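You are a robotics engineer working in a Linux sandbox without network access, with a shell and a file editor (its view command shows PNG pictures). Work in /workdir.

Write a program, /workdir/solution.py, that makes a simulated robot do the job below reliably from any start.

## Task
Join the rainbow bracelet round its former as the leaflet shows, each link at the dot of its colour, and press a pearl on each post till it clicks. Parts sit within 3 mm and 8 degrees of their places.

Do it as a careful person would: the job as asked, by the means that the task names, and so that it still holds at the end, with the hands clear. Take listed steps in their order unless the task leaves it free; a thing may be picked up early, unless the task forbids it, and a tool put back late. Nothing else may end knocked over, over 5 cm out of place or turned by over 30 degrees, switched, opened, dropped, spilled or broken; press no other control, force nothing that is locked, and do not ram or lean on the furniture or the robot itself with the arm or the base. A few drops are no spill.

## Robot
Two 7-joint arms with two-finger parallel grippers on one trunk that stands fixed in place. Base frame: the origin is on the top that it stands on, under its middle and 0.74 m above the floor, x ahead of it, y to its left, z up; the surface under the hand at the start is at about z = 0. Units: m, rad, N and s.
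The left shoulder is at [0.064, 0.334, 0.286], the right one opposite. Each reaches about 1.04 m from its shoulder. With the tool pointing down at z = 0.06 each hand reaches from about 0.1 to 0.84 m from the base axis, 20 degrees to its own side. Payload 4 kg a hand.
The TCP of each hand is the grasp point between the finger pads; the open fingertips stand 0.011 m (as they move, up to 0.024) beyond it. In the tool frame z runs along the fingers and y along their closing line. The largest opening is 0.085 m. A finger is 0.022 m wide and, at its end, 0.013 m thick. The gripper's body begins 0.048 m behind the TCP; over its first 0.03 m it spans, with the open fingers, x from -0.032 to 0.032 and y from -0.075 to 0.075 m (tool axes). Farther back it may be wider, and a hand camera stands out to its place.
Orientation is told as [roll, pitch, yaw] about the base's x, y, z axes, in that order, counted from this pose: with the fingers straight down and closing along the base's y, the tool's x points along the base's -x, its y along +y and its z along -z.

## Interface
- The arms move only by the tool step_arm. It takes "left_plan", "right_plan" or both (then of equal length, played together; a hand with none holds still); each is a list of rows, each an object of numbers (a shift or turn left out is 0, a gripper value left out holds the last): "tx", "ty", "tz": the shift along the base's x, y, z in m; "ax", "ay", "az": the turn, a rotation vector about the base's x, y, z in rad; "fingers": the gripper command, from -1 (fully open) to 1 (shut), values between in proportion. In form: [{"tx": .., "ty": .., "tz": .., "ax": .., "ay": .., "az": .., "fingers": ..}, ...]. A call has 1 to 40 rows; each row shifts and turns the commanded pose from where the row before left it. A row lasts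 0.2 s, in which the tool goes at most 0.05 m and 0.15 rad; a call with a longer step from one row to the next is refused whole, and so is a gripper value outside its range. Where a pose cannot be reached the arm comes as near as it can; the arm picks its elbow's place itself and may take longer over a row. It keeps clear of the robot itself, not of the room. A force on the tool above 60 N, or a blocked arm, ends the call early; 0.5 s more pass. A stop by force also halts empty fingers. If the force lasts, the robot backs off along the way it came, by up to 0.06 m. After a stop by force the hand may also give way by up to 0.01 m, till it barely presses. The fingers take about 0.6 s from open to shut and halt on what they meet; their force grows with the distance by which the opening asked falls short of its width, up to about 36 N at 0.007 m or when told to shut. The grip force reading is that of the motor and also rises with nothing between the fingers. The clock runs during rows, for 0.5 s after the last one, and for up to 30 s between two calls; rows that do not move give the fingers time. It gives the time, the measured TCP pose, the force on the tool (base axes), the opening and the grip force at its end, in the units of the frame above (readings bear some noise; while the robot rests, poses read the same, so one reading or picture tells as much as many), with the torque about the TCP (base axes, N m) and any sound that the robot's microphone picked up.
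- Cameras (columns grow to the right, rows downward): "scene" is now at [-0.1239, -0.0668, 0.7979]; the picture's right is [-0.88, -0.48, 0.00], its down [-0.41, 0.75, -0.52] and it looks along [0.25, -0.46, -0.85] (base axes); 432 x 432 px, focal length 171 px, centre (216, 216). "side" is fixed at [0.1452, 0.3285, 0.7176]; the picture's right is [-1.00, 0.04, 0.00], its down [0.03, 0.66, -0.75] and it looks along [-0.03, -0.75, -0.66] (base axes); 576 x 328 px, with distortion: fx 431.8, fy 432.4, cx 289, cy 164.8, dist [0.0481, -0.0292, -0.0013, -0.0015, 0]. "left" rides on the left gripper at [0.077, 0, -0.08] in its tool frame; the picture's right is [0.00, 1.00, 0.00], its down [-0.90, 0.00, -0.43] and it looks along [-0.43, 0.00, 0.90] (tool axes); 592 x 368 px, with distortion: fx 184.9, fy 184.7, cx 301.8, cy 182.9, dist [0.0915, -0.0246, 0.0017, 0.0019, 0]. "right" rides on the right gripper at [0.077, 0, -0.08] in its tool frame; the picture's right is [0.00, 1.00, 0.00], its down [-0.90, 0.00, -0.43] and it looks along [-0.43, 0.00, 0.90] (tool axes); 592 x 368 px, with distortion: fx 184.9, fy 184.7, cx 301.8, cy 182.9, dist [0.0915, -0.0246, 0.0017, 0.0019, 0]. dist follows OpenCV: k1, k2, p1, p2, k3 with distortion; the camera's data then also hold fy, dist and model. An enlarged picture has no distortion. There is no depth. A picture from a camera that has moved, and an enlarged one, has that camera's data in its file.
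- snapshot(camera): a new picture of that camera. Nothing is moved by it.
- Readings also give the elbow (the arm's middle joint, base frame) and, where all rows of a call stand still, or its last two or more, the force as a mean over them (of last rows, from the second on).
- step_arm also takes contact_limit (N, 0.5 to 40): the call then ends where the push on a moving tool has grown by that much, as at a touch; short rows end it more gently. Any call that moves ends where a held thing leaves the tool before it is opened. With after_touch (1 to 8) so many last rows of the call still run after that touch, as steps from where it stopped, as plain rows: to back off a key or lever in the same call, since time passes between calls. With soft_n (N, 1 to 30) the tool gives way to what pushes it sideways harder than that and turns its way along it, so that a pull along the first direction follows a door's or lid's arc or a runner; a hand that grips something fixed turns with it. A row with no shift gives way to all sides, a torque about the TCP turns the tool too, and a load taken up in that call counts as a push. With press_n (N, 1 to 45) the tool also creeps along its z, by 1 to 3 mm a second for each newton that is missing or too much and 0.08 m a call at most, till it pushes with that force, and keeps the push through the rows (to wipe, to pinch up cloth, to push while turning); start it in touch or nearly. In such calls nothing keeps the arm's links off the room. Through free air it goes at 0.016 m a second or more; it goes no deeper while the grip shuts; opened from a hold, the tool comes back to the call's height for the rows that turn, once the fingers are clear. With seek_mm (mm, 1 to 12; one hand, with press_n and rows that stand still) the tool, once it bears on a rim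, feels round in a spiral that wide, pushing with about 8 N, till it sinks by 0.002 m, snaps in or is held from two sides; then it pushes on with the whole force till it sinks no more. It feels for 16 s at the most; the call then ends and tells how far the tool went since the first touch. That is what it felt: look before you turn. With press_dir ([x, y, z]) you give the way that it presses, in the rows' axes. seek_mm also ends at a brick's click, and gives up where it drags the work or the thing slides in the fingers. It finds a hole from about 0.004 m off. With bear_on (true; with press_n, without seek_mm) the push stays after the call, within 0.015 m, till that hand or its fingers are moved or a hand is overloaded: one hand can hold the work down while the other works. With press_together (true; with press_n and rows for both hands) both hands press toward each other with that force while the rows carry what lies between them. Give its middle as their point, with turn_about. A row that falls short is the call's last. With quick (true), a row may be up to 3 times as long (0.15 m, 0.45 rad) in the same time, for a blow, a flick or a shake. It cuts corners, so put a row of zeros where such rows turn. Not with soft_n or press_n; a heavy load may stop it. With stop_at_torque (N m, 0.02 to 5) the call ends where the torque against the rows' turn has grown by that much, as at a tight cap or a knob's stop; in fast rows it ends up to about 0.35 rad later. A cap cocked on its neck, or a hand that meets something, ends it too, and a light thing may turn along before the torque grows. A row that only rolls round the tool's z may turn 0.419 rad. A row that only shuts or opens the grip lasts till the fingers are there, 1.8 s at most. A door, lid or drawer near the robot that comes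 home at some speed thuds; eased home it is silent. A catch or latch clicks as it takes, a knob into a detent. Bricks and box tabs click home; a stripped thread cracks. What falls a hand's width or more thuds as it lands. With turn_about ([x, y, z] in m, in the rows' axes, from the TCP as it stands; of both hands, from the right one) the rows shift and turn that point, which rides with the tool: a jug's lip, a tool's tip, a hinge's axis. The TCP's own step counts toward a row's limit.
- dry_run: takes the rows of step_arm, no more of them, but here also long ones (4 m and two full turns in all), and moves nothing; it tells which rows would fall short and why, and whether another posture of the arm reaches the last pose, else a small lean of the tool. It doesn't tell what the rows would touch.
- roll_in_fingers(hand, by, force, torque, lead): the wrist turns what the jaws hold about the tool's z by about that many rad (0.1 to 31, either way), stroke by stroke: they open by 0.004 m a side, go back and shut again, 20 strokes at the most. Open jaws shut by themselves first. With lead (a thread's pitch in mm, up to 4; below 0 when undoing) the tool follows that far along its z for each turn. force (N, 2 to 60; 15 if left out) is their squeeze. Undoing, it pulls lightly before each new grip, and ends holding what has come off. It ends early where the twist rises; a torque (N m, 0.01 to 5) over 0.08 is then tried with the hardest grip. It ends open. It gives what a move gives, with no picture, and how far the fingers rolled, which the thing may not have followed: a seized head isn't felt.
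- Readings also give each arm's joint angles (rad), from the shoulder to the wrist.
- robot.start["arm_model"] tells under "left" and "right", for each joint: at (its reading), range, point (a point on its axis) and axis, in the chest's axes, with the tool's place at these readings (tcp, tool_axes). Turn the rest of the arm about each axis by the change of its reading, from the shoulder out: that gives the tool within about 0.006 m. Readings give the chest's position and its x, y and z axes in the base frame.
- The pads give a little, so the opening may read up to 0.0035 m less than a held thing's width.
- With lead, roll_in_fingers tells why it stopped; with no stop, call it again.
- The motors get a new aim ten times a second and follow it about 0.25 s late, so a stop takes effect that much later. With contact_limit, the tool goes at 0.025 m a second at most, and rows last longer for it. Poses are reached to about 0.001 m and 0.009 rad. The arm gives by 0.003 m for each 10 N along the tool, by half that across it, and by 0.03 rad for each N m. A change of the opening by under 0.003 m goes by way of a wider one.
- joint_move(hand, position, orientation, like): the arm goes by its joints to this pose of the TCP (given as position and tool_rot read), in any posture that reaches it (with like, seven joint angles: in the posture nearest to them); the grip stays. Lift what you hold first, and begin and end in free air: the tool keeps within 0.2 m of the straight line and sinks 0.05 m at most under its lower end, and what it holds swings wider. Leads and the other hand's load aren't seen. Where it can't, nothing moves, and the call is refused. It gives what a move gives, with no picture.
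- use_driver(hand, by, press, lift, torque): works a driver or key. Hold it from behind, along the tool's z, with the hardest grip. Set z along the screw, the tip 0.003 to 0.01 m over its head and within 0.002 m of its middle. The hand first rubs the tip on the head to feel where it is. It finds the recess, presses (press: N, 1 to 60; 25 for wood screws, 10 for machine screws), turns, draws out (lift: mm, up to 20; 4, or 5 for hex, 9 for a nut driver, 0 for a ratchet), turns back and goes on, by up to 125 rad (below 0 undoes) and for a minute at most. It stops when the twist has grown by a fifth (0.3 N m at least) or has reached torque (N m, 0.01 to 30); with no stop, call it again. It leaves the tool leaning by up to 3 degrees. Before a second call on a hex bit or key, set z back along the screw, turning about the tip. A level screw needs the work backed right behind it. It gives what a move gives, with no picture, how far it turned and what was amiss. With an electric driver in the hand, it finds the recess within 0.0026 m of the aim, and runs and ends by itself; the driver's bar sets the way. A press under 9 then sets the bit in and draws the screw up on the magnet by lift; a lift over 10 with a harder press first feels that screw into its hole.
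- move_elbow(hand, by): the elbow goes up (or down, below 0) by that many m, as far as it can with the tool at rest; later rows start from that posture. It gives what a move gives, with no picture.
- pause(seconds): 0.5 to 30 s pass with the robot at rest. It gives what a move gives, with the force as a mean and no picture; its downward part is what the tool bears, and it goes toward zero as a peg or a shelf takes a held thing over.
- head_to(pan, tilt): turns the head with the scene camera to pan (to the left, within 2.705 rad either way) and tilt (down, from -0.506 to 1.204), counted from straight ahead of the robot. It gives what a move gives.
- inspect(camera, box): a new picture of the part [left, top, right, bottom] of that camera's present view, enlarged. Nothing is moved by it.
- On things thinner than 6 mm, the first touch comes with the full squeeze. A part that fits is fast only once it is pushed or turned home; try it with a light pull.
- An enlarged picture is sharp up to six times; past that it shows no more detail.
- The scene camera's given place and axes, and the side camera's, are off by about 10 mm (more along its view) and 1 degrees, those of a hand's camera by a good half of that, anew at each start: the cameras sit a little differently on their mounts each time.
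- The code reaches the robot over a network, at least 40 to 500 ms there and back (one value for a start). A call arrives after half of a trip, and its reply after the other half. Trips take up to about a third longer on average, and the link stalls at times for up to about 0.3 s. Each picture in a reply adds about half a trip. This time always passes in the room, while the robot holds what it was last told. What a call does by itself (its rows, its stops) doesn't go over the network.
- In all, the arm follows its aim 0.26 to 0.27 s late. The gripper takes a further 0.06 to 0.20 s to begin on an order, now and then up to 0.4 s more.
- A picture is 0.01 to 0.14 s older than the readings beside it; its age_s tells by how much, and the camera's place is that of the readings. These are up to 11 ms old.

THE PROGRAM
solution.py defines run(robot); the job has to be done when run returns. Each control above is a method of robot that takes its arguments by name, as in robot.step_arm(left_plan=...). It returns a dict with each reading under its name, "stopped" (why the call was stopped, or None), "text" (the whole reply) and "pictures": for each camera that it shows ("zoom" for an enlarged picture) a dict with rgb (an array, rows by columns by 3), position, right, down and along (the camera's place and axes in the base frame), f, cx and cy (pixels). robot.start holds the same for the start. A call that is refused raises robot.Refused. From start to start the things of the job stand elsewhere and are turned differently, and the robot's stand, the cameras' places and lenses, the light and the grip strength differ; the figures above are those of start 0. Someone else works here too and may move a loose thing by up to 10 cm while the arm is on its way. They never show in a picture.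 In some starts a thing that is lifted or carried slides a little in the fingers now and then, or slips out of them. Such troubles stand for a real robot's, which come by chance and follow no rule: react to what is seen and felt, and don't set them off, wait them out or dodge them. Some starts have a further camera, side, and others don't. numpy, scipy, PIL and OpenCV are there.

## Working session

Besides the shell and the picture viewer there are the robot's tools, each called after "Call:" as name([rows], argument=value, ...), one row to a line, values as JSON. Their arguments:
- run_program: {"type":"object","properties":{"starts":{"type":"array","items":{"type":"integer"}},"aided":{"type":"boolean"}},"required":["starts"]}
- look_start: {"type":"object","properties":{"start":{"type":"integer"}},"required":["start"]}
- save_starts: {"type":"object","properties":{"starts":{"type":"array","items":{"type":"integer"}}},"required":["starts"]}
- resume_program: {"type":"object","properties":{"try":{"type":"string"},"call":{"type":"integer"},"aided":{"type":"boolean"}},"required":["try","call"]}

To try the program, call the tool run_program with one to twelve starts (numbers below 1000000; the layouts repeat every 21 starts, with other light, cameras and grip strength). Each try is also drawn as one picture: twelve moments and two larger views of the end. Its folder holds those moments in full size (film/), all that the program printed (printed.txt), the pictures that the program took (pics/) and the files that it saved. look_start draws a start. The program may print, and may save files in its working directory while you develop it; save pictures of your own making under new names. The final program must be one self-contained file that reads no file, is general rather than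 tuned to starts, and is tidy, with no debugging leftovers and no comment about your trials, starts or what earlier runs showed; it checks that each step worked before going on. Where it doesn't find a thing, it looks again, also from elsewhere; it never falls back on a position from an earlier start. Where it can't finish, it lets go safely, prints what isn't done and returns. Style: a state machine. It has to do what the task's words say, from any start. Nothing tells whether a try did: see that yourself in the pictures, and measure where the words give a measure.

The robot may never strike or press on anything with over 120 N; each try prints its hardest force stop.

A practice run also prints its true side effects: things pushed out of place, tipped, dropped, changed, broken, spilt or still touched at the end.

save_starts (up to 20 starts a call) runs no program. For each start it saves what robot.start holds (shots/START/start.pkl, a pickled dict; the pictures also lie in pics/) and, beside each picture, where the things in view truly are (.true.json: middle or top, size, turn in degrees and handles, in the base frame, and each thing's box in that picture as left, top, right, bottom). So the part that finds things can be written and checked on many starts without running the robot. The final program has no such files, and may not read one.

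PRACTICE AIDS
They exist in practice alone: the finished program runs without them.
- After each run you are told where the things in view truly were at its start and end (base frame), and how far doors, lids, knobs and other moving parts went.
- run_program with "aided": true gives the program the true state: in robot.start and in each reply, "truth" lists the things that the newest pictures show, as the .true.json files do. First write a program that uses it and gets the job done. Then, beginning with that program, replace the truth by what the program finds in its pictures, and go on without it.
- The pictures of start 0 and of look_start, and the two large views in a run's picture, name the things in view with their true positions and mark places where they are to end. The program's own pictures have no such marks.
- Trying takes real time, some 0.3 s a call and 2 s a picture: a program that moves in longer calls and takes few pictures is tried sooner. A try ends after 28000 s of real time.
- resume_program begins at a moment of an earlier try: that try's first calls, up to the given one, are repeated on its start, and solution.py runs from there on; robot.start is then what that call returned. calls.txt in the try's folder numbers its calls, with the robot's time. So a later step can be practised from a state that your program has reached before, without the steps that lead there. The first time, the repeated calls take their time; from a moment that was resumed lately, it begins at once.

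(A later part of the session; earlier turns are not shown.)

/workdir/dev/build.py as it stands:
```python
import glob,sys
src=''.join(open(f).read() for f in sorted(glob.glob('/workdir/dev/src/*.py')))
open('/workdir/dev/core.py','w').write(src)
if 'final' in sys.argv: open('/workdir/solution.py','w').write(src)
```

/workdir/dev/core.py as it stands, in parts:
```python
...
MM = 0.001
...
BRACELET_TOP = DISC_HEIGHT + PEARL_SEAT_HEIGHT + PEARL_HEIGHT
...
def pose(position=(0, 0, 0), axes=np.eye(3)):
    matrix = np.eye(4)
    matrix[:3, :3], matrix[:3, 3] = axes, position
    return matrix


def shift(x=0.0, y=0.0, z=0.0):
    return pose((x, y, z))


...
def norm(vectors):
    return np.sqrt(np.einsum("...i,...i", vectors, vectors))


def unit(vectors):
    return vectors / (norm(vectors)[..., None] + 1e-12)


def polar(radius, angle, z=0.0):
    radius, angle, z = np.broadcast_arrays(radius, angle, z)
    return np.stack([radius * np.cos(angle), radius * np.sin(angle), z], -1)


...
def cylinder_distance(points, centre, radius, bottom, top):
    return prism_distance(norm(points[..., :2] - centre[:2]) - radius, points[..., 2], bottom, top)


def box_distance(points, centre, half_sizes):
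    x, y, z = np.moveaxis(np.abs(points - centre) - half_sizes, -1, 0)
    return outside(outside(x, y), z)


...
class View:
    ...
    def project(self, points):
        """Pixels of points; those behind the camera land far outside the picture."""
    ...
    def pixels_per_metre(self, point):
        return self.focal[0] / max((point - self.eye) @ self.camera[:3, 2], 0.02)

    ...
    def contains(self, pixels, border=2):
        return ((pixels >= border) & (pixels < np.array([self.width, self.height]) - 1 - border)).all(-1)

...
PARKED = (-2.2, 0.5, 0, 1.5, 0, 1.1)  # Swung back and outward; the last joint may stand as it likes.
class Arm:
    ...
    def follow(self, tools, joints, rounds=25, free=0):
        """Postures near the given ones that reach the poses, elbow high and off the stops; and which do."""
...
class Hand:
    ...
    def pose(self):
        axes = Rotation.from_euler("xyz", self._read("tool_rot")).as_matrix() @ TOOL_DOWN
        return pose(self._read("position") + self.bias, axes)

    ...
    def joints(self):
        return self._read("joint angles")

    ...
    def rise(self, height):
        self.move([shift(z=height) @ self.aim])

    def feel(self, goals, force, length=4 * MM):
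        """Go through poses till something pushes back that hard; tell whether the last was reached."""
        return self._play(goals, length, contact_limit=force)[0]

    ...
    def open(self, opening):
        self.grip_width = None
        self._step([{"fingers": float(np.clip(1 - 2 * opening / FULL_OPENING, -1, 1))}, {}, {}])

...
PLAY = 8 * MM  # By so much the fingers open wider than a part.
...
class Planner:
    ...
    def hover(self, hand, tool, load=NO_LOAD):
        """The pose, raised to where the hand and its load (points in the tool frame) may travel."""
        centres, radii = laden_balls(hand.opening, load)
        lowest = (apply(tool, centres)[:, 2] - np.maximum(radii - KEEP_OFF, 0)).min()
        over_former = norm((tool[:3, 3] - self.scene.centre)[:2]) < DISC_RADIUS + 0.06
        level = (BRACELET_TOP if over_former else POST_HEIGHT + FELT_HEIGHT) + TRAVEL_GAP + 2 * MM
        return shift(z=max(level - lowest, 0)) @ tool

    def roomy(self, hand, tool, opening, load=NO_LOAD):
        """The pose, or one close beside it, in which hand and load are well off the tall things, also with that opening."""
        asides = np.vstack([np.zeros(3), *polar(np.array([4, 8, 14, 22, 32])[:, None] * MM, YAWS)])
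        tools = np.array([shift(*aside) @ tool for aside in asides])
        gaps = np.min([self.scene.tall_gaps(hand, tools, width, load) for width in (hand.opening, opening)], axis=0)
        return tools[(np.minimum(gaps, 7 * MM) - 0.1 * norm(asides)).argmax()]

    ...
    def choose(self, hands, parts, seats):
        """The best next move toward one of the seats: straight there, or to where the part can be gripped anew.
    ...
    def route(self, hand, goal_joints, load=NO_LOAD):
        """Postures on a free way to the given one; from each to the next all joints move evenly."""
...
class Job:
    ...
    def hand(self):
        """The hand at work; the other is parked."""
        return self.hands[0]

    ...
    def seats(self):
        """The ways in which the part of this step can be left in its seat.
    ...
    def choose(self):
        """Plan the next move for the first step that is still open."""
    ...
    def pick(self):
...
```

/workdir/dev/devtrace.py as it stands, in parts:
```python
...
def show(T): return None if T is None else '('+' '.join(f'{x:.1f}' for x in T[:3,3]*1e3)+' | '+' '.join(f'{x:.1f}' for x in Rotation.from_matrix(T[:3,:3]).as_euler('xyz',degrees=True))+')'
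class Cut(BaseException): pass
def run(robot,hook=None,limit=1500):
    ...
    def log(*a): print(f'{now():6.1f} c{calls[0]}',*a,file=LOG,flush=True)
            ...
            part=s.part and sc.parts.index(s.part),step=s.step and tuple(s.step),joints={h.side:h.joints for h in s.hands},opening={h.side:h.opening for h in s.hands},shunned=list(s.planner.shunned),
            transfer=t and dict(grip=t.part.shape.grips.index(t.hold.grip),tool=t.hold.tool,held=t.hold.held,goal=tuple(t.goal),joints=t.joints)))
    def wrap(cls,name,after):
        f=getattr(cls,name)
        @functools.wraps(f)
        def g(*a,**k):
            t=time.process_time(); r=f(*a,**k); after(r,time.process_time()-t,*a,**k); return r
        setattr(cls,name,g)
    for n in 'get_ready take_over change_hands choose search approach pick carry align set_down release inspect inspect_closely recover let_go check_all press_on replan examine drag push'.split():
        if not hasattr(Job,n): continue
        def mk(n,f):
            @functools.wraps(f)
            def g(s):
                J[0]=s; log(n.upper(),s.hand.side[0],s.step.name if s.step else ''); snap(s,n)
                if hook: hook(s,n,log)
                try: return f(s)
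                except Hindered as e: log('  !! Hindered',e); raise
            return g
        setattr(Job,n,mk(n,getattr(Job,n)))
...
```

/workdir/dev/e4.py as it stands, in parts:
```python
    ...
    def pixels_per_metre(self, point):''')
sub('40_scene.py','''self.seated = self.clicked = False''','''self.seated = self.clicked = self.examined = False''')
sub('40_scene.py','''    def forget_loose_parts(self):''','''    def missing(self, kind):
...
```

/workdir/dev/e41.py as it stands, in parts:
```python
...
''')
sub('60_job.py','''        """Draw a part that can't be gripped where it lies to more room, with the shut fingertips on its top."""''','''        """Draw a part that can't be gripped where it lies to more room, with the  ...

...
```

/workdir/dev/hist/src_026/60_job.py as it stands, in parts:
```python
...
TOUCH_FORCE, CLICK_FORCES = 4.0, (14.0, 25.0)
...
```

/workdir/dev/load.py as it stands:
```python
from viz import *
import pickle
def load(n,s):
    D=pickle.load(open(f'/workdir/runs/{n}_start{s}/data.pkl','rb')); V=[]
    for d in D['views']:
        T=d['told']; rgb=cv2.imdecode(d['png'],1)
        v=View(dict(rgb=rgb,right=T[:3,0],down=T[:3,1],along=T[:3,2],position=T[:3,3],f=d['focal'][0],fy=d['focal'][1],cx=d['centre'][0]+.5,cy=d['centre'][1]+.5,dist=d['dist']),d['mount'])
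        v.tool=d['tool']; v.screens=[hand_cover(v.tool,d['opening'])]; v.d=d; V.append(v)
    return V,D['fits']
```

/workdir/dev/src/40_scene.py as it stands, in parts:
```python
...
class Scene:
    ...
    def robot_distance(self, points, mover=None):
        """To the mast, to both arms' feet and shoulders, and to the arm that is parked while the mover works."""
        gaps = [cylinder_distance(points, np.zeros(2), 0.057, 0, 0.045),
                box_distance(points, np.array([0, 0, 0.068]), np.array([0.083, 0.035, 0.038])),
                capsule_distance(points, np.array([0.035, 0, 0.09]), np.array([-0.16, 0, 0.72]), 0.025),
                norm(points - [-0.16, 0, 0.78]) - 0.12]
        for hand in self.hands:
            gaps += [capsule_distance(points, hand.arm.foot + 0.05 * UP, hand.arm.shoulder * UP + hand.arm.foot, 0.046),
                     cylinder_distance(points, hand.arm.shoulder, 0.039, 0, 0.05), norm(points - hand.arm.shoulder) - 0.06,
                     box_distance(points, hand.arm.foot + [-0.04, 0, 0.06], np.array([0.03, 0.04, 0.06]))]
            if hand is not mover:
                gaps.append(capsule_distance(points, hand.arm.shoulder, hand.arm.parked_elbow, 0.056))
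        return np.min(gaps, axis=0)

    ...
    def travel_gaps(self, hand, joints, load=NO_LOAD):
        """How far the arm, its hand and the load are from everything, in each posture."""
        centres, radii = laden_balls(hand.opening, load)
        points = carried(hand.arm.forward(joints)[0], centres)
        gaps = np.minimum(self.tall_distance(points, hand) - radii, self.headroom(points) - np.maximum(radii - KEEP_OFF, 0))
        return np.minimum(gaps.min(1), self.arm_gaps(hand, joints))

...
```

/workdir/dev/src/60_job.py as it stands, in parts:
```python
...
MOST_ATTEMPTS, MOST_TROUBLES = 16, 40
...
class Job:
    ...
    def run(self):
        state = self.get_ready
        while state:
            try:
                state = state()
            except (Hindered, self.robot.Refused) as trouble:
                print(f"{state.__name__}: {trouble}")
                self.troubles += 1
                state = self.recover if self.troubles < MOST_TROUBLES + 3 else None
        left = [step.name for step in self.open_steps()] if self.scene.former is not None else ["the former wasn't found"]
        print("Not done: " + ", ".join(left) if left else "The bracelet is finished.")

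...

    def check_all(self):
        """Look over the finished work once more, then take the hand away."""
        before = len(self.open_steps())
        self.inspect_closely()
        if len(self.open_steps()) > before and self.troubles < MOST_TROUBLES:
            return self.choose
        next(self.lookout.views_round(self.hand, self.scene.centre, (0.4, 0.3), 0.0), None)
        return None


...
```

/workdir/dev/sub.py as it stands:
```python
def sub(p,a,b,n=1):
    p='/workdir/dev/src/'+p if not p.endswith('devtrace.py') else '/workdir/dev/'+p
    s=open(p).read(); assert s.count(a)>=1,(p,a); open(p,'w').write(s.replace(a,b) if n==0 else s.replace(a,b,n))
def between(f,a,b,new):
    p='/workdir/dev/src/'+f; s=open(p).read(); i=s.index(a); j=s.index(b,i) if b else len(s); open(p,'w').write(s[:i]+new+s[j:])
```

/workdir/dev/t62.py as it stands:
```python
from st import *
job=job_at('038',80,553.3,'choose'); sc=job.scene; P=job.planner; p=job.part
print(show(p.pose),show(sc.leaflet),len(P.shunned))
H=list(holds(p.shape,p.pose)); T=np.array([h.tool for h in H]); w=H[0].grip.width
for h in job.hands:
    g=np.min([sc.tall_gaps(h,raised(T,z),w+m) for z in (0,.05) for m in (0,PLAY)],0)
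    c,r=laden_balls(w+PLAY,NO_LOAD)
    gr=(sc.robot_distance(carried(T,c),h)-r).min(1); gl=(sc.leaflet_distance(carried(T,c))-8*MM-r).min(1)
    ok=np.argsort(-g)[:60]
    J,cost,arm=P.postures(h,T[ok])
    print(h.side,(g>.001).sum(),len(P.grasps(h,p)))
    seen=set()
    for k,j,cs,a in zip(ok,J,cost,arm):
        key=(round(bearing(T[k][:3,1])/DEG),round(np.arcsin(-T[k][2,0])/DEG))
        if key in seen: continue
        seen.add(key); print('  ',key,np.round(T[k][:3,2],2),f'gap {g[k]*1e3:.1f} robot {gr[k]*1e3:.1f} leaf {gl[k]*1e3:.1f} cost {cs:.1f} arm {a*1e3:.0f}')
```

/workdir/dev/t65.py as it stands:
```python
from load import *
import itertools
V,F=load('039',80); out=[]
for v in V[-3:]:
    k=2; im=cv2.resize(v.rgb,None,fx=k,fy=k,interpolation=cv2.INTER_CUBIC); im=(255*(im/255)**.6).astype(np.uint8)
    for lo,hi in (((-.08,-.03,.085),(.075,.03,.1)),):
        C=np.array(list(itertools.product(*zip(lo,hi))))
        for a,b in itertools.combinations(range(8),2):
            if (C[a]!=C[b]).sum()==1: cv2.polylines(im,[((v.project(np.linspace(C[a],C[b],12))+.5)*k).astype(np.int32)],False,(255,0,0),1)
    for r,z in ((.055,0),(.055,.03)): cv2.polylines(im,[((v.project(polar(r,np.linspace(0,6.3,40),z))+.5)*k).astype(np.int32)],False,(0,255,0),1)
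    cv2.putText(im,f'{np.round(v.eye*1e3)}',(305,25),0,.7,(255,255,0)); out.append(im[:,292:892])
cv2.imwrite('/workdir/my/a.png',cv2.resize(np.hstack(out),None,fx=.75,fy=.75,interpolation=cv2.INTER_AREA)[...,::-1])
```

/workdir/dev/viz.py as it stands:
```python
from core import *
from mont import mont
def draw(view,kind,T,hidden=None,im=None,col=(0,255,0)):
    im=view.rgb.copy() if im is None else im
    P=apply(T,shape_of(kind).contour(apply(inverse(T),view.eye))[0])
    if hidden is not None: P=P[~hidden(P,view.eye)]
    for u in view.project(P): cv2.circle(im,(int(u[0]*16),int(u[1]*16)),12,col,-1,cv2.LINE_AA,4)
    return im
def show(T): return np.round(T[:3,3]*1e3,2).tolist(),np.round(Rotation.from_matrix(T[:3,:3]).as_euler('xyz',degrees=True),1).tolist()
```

View /workdir/my/a.png

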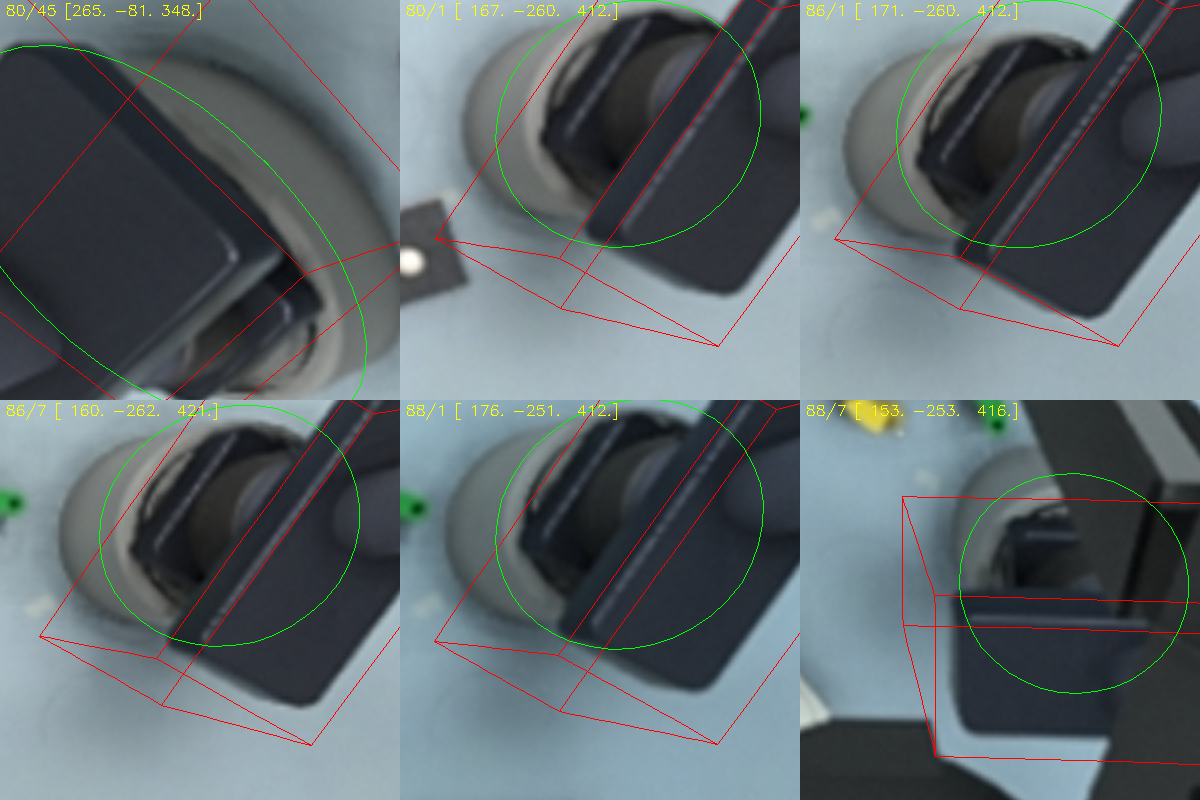

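```bash
cd /workdir/dev; sed -i 's/out.append(im\[:,292:892\])/out.append(im[:730,292:892])/' t65.py; python3 t65.py
```

```text
(no output)
```

View /workdir/my/a.png

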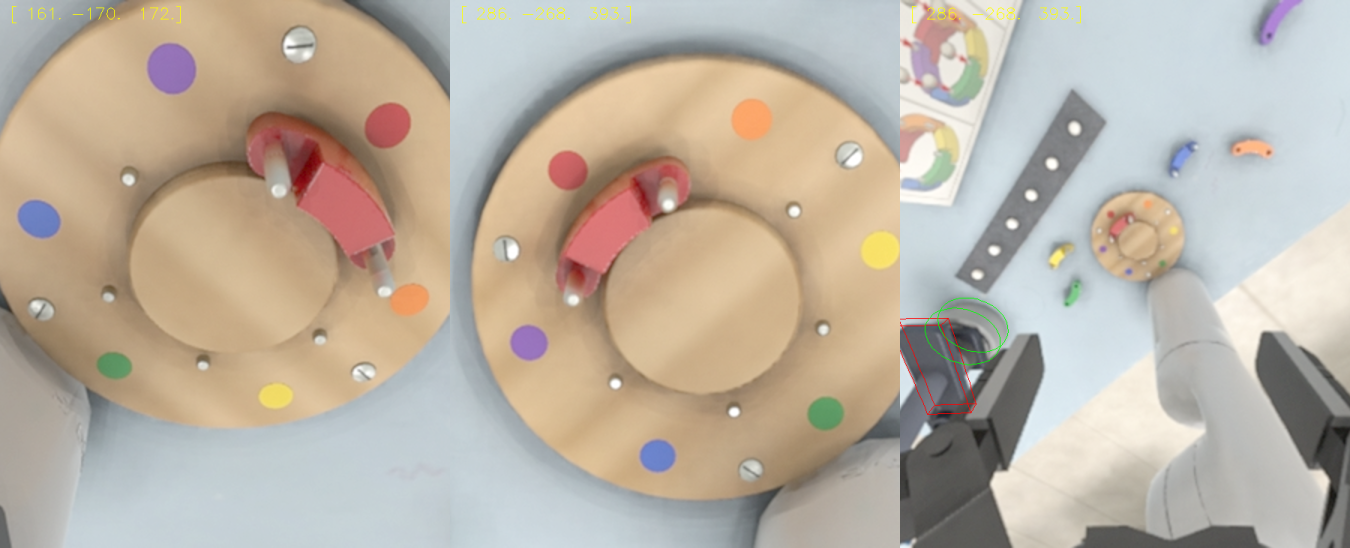

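```bash
cd /workdir/dev; cat > t63.py <<'E'
from load import *
import itertools,sys
c=[]
for run,ss in (('038',(80,81,82,84,85,86,87,88,95,146,159)),('035',(59,60,63)),('037',(73,74))):
  for s in ss:
    V,F=load(run,s)
    for i,v in enumerate(V):
        P=np.array([[.075,-.03,.1],[.075,.03,.1],[.05,0,0]]); px=v.project(P)
        if v.d['mount'].any() and v.contains(px,8).all() and not v.screens[0](P,v.eye).any(): c.append((v.pixels_per_metre(P[0]),s,i,v))
c.sort(key=lambda x:-x[0]); pick=[]
for x in c:
    if all(norm(unit(x[3].eye-[.07,0,.1])-unit(y[3].eye-[.07,0,.1]))>.3 for y in pick): pick.append(x)
out=[]
for ppm,s,i,v in pick[:6]:
    k=max(1,round(2500/ppm)); ctr=v.project(np.array([.05,0,.07])); im=cv2.resize(v.rgb,None,fx=k,fy=k,interpolation=cv2.INTER_CUBIC); im=(255*(im/255)**.6).astype(np.uint8)
    C=np.array(list(itertools.product((-.08,.075),(-.03,.03),(.085,.1))))
    for a,b in itertools.combinations(range(8),2):
        if (C[a]!=C[b]).sum()==1: cv2.polylines(im,[((v.project(np.linspace(C[a],C[b],12))+.5)*k).astype(np.int32)],False,(255,0,0),1)
    for r,z in ((.055,0),(.052,.04)): cv2.polylines(im,[((v.project(polar(r,np.linspace(0,6.3,40),z))+.5)*k).astype(np.int32)],False,(0,255,0),1)
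    x,y=(ctr*k).astype(int); im=cv2.copyMakeBorder(im,200,200,200,200,0)[y:y+400,x:x+400].copy(); cv2.putText(im,f'{s}/{i} {np.round(v.eye*1e3)}',(5,15),0,.5,(255,255,0)); out.append(im)
out=(out+[out[0]*0]*6)[:6]
cv2.imwrite('/workdir/my/a.png',np.vstack([np.hstack(out[:3]),np.hstack(out[3:])])[...,::-1])
E
python3 t63.py
```

```text
(no output)
```

View /workdir/my/a.png

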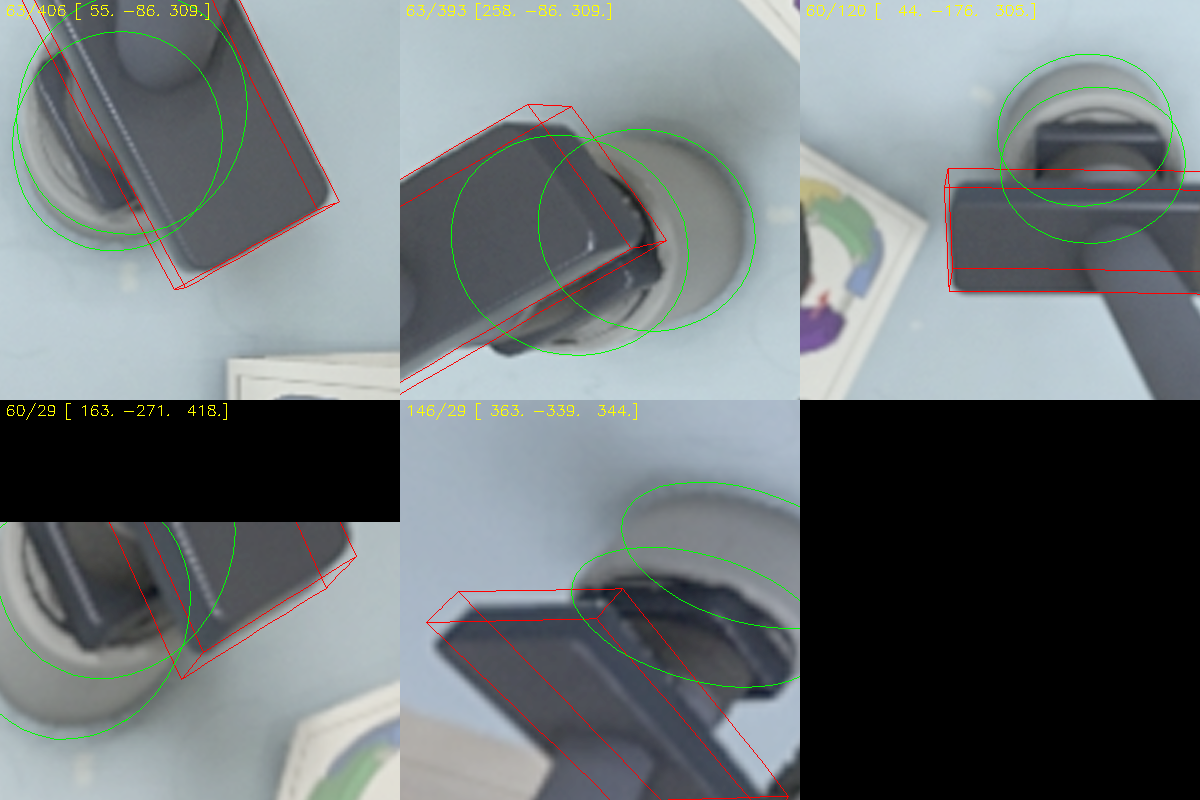

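```bash
cd /workdir/dev; python3 - <<'E'
from sub import *
sub('40_scene.py',"""cylinder_distance(points, np.zeros(2), 0.057, 0, 0.045),
                box_distance(points, np.array([0, 0, 0.068]), np.array([0.083, 0.035, 0.038])),""",
"""cylinder_distance(points, np.zeros(2), 0.054, 0, 0.09),
                box_distance(points, np.array([-0.007, 0, 0.096]), np.array([0.082, 0.031, 0.014])),""")
E
python3 build.py; cat >> t62.py <<'E'
t=P.choose(job.hands,[p],job.seats()); print(t.hand.side,t.cost,t.goal.is_seat,show(t.hold.tool))
h=t.hand; h.readings[h.side+'_opening']=.0214; h.readings[h.side+'_joint angles']=np.r_[PARKED,0]
over=P.roomy(h,P.hover(h,t.hold.tool),h.opening); q=h.arm.follow(over[None],t.hold.joints[None])[0][0]; print(show(over),sc.travel_gaps(h,q[None]),len(P.route(h,q)))
E
python3 t62.py | awk 'NR<7||/^left/||/^right/||/^\(/'; cat plantest.py | head -60
```

```text
(103.4 -32.0 5.3 | 0.0 0.0 131.3) (380.4 -131.7 0.0 | 0.0 0.0 56.5) 0
right 40 38
   (71, -50) [-0.73  0.25 -0.64] gap 7.0 robot 33.1 leaf 13.2 cost 0.6 arm 42
   (71, -30) [-0.47  0.16 -0.87] gap 6.3 robot 16.3 leaf 30.1 cost 0.9 arm 69
   (-109, 30) [-0.47  0.16 -0.87] gap 6.3 robot 16.3 leaf 28.3 cost 0.8 arm 69
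   (-109, 40) [-0.61  0.21 -0.77] gap 6.3 robot 31.5 leaf 13.9 cost 0.6 arm 69
left 40 39
right 2.7575558320970277 True (113.7 -35.5 31.2 | -180.0 -50.0 161.2)
(113.7 -35.5 73.4 | -180.0 -50.0 161.2) [0.01010654] 5
import sys,time,pickle
from viz import *
from lay import truth
class FakeRobot:
    def __init__(s,st): s.start=st
def setup(i):
    st=pickle.load(open(f'/workdir/shots/{i}/start.pkl','rb')); rd=dict(st); rb=FakeRobot(st)
    hands=[Hand(rb,s,rd) for s in ('left','right')]; sc=Scene(hands); t=truth(i)
    L=i%21; c,a=((0.4296,0.05),180) if L==8 else ((0.1552,-0.340 if L in(12,20) else -0.2688),45)
    sc.former=pose([*c,DISC_HEIGHT],rotation([0,0,a*DEG]))
    lf=[x for x in t if 'leaflet' in x['name']][0]; sc.leaflet=pose([*lf['centre'][:2],0],rotation([0,0,(lf['yaw']+90)*DEG]))@shift(x=-0.0965)
    red=Part('red',seat_of(sc.former,'red')); red.seated=True; sc.parts=[red]
    links=[x for x in t if x['name']=='bracelet link']
    post=[x for x in links if x['size'][2]>0.025]; hole=[x for x in links if x['size'][2]<0.025]
    def P(x): return pose([*x['centre'][:2],0.0003],rotation([0,0,x['yaw']*DEG]))@shift(x=-0.0024)
    loc=lambda x: apply(inverse(sc.former),np.array(x['centre']))
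    post.sort(key=lambda x:-loc(x)[1]); g=max(hole,key=lambda x:loc(x)[1]); hole.remove(g); hole.sort(key=lambda x:norm(loc(x)-[-0.07,-0.1,0]))
    names=dict(yellow=post[0],blue=post[1],green=g,purple=hole[-1])
    if len(hole)>1: names['orange']=hole[0]
    for k,x in names.items(): sc.parts.append(Part(k,P(x)))
    for x in t:
        if 'pearl cap' in x['name']: sc.parts.append(Part('pearl',shift(*x['centre'][:2],0.0053)))
    return sc,hands,rd
def setj(h,q): h.readings[h.side+'_joint angles']=list(q)
def go(pl,h,q,load=np.zeros((0,3))):
    t=time.time(); r=pl.route(h,q,load); d=np.abs(np.diff(np.vstack([h.joints]+r),axis=0)).max(1).sum(); top=h.arm.forward(np.array(r))[0][:,2,3].max(); setj(h,q)
    return f'{len(r)}w {d:.1f}rad top{top*1e3:.0f} {time.time()-t:.1f}s'
if __name__=='__main__':
  for i in eval(sys.argv[1]):
    sc,hands,rd=setup(i); pl=Planner(sc); hands.sort(key=lambda h:-norm(h.arm.foot-sc.former[:3,3])); w,hp=hands
    print('== layout',i,w.side,'park',go(pl,hp,np.r_[PARKED,hp.joints[6]]))
    seen=[]
    for d in (0.40,0.19,0.19,0.19,0.40):
        try:
            T,q=pl.viewpoint(w,sc.former[:3,3],d,0.06,seen); seen.append(T); print('  view',show(T@TOOL_DOWN_4 if 0 else pose(T[:3,3],T[:3,:3]@TOOL_DOWN)),go(pl,w,q))
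        except Hindered as e: print('  view FAIL',e)
    posts=sorted(pearl_seats(sc.former),key=lambda S:norm(S[:3,3]-hp.arm.foot)); pearls=sorted([p for p in sc.parts if p.kind=='pearl'],key=lambda p:norm(p.middle-sc.former[:3,3]))
    pe=np.array([p.middle for p in pearls])
    def spots(part):
        P=(sc.former[:3,3]*[1,1,0]+polar(np.array([0.12,0.17,0.22,0.28])[:,None],np.arange(24)*15*DEG,0.0003)).reshape(-1,3)
        if part.pose[2,3]<0.002: P=np.vstack([part.pose[:3,3],P])
        ok=(sc.tall_distance(P+[0,0,0.03],w)>0.05)&(P[:,0]>0.0)&(capsule_distance(P,pe[pe[:,1].argmin()],pe[pe[:,1].argmax()],0.025)>0.035)
        for o in sc.known_parts:
            if o is not part: ok&=norm(P-o.middle)>0.07
        P=P[ok]; out=[]
        for x in P[np.argsort(-np.minimum(sc.tall_distance(P+[0,0,0.15],w),0.12)+0.3*norm(P-sc.former[:3,3]))]:
            if all(norm(x-y)>0.06 for y in out): out.append(x)
        return out[:7]
    def do(tr,t):
        h=tr.hand; part=tr.part; pick=part.pose@inverse(tr.held); lean=np.degrees(np.arctan2(-pick[2,0],-pick[2,2])); rd[h.side+'_opening']=tr.grip.width+GRIP_PLAY
        if h is hp: go(pl,w,np.r_[PARKED,w.joints[6]])
        a=b=''
        try:
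            H=pl.hover(pick,part.pose[2,3]+(tr.grip.low or 0)); q=h.arm.follow(H[None],tr.pick_joints[None])[0][0]; a=go(pl,h,q)
            H=pl.hover(pick,part.pose[2,3]); setj(h,h.arm.follow(H[None],tr.pick_joints[None])[0][0]); part.pose=None; rd[h.side+'_opening']=tr.grip.width
            H=pl.hover(tr.goal.pose@inverse(tr.held),tr.goal.pose[2,3]); q=h.arm.follow(H[None],tr.goal_joints[None])[0][0]; b=go(pl,h,q,apply(tr.held,part.shape.corners[::5]))
        except Hindered as e: b='ROUTE FAIL'
        print(f'   {part.kind:7s} {h.side[0]} {"seat" if tr.goal.is_seat else "STAGE"} w{tr.grip.width*1e3:.0f} lean {lean:4.0f} drop {tr.goal.drop*1e3:.0f} cost {tr.cost:.2f} {t:.1f}s | {a} | {b}',flush=True)
        part.pose=tr.goal.pose; part.seated=tr.goal.is_seat
        if h is hp: go(pl,hp,np.r_[PARKED,hp.joints[6]])
```

```bash
cd /workdir/dev; python3 - <<'E'
from sub import *
sub('60_job.py',"""            except (Hindered, self.robot.Refused) as trouble:
                print(f"{state.__name__}: {trouble}")
                self.troubles += 1
                state = self.recover if self.troubles < MOST_TROUBLES + 3 else None
""","""            except Exception as trouble:  # Whatever has gone wrong, the hand must not be left as it is.
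                print(f"{state.__name__}: {trouble}")
                self.troubles += 1
                state = self.recover if self.troubles < MOST_TROUBLES + 3 else self.give_up
""")
sub('60_job.py',"""    def check_all(self):""","""    def give_up(self):
        \"\"\"Nothing can be planned any more: lower what is still held till it touches, let go, and lift the hand.\"\"\"
        hand, holding = self.hand, self.hand.grip_width is not None
        hand.grip_width = None
        with contextlib.suppress(Hindered, self.robot.Refused):
            if holding:
                hand.feel([shift(z=-hand.pose[2, 3]) @ hand.aim], TOUCH_FORCE, 3 * MM)
                hand.open(hand.opening + PLAY)
            hand.rise(BRACELET_TOP)
        return None

    def check_all(self):""")
s=open('devtrace.py').read()
s=s.replace("except Hindered as e: log('  !! Hindered',e); raise","except Hindered as e: log('  !! Hindered',e); raise\n                except Exception: log('  !! BUG',traceback.format_exc()[-900:]); raise").replace("examine drag push'","examine drag push give_up'")
open('devtrace.py','w').write(s)
E
python3 build.py; cat > ../solution.py <<'E'
import sys; sys.path.insert(0,'/workdir/dev')
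import devtrace
def run(robot): devtrace.run(robot,limit=2000)
E
ls ../runs/038_start80
```

```text
calls.txt
data.pkl
film
film.png
log.txt
pics
printed.txt
solution.py
```

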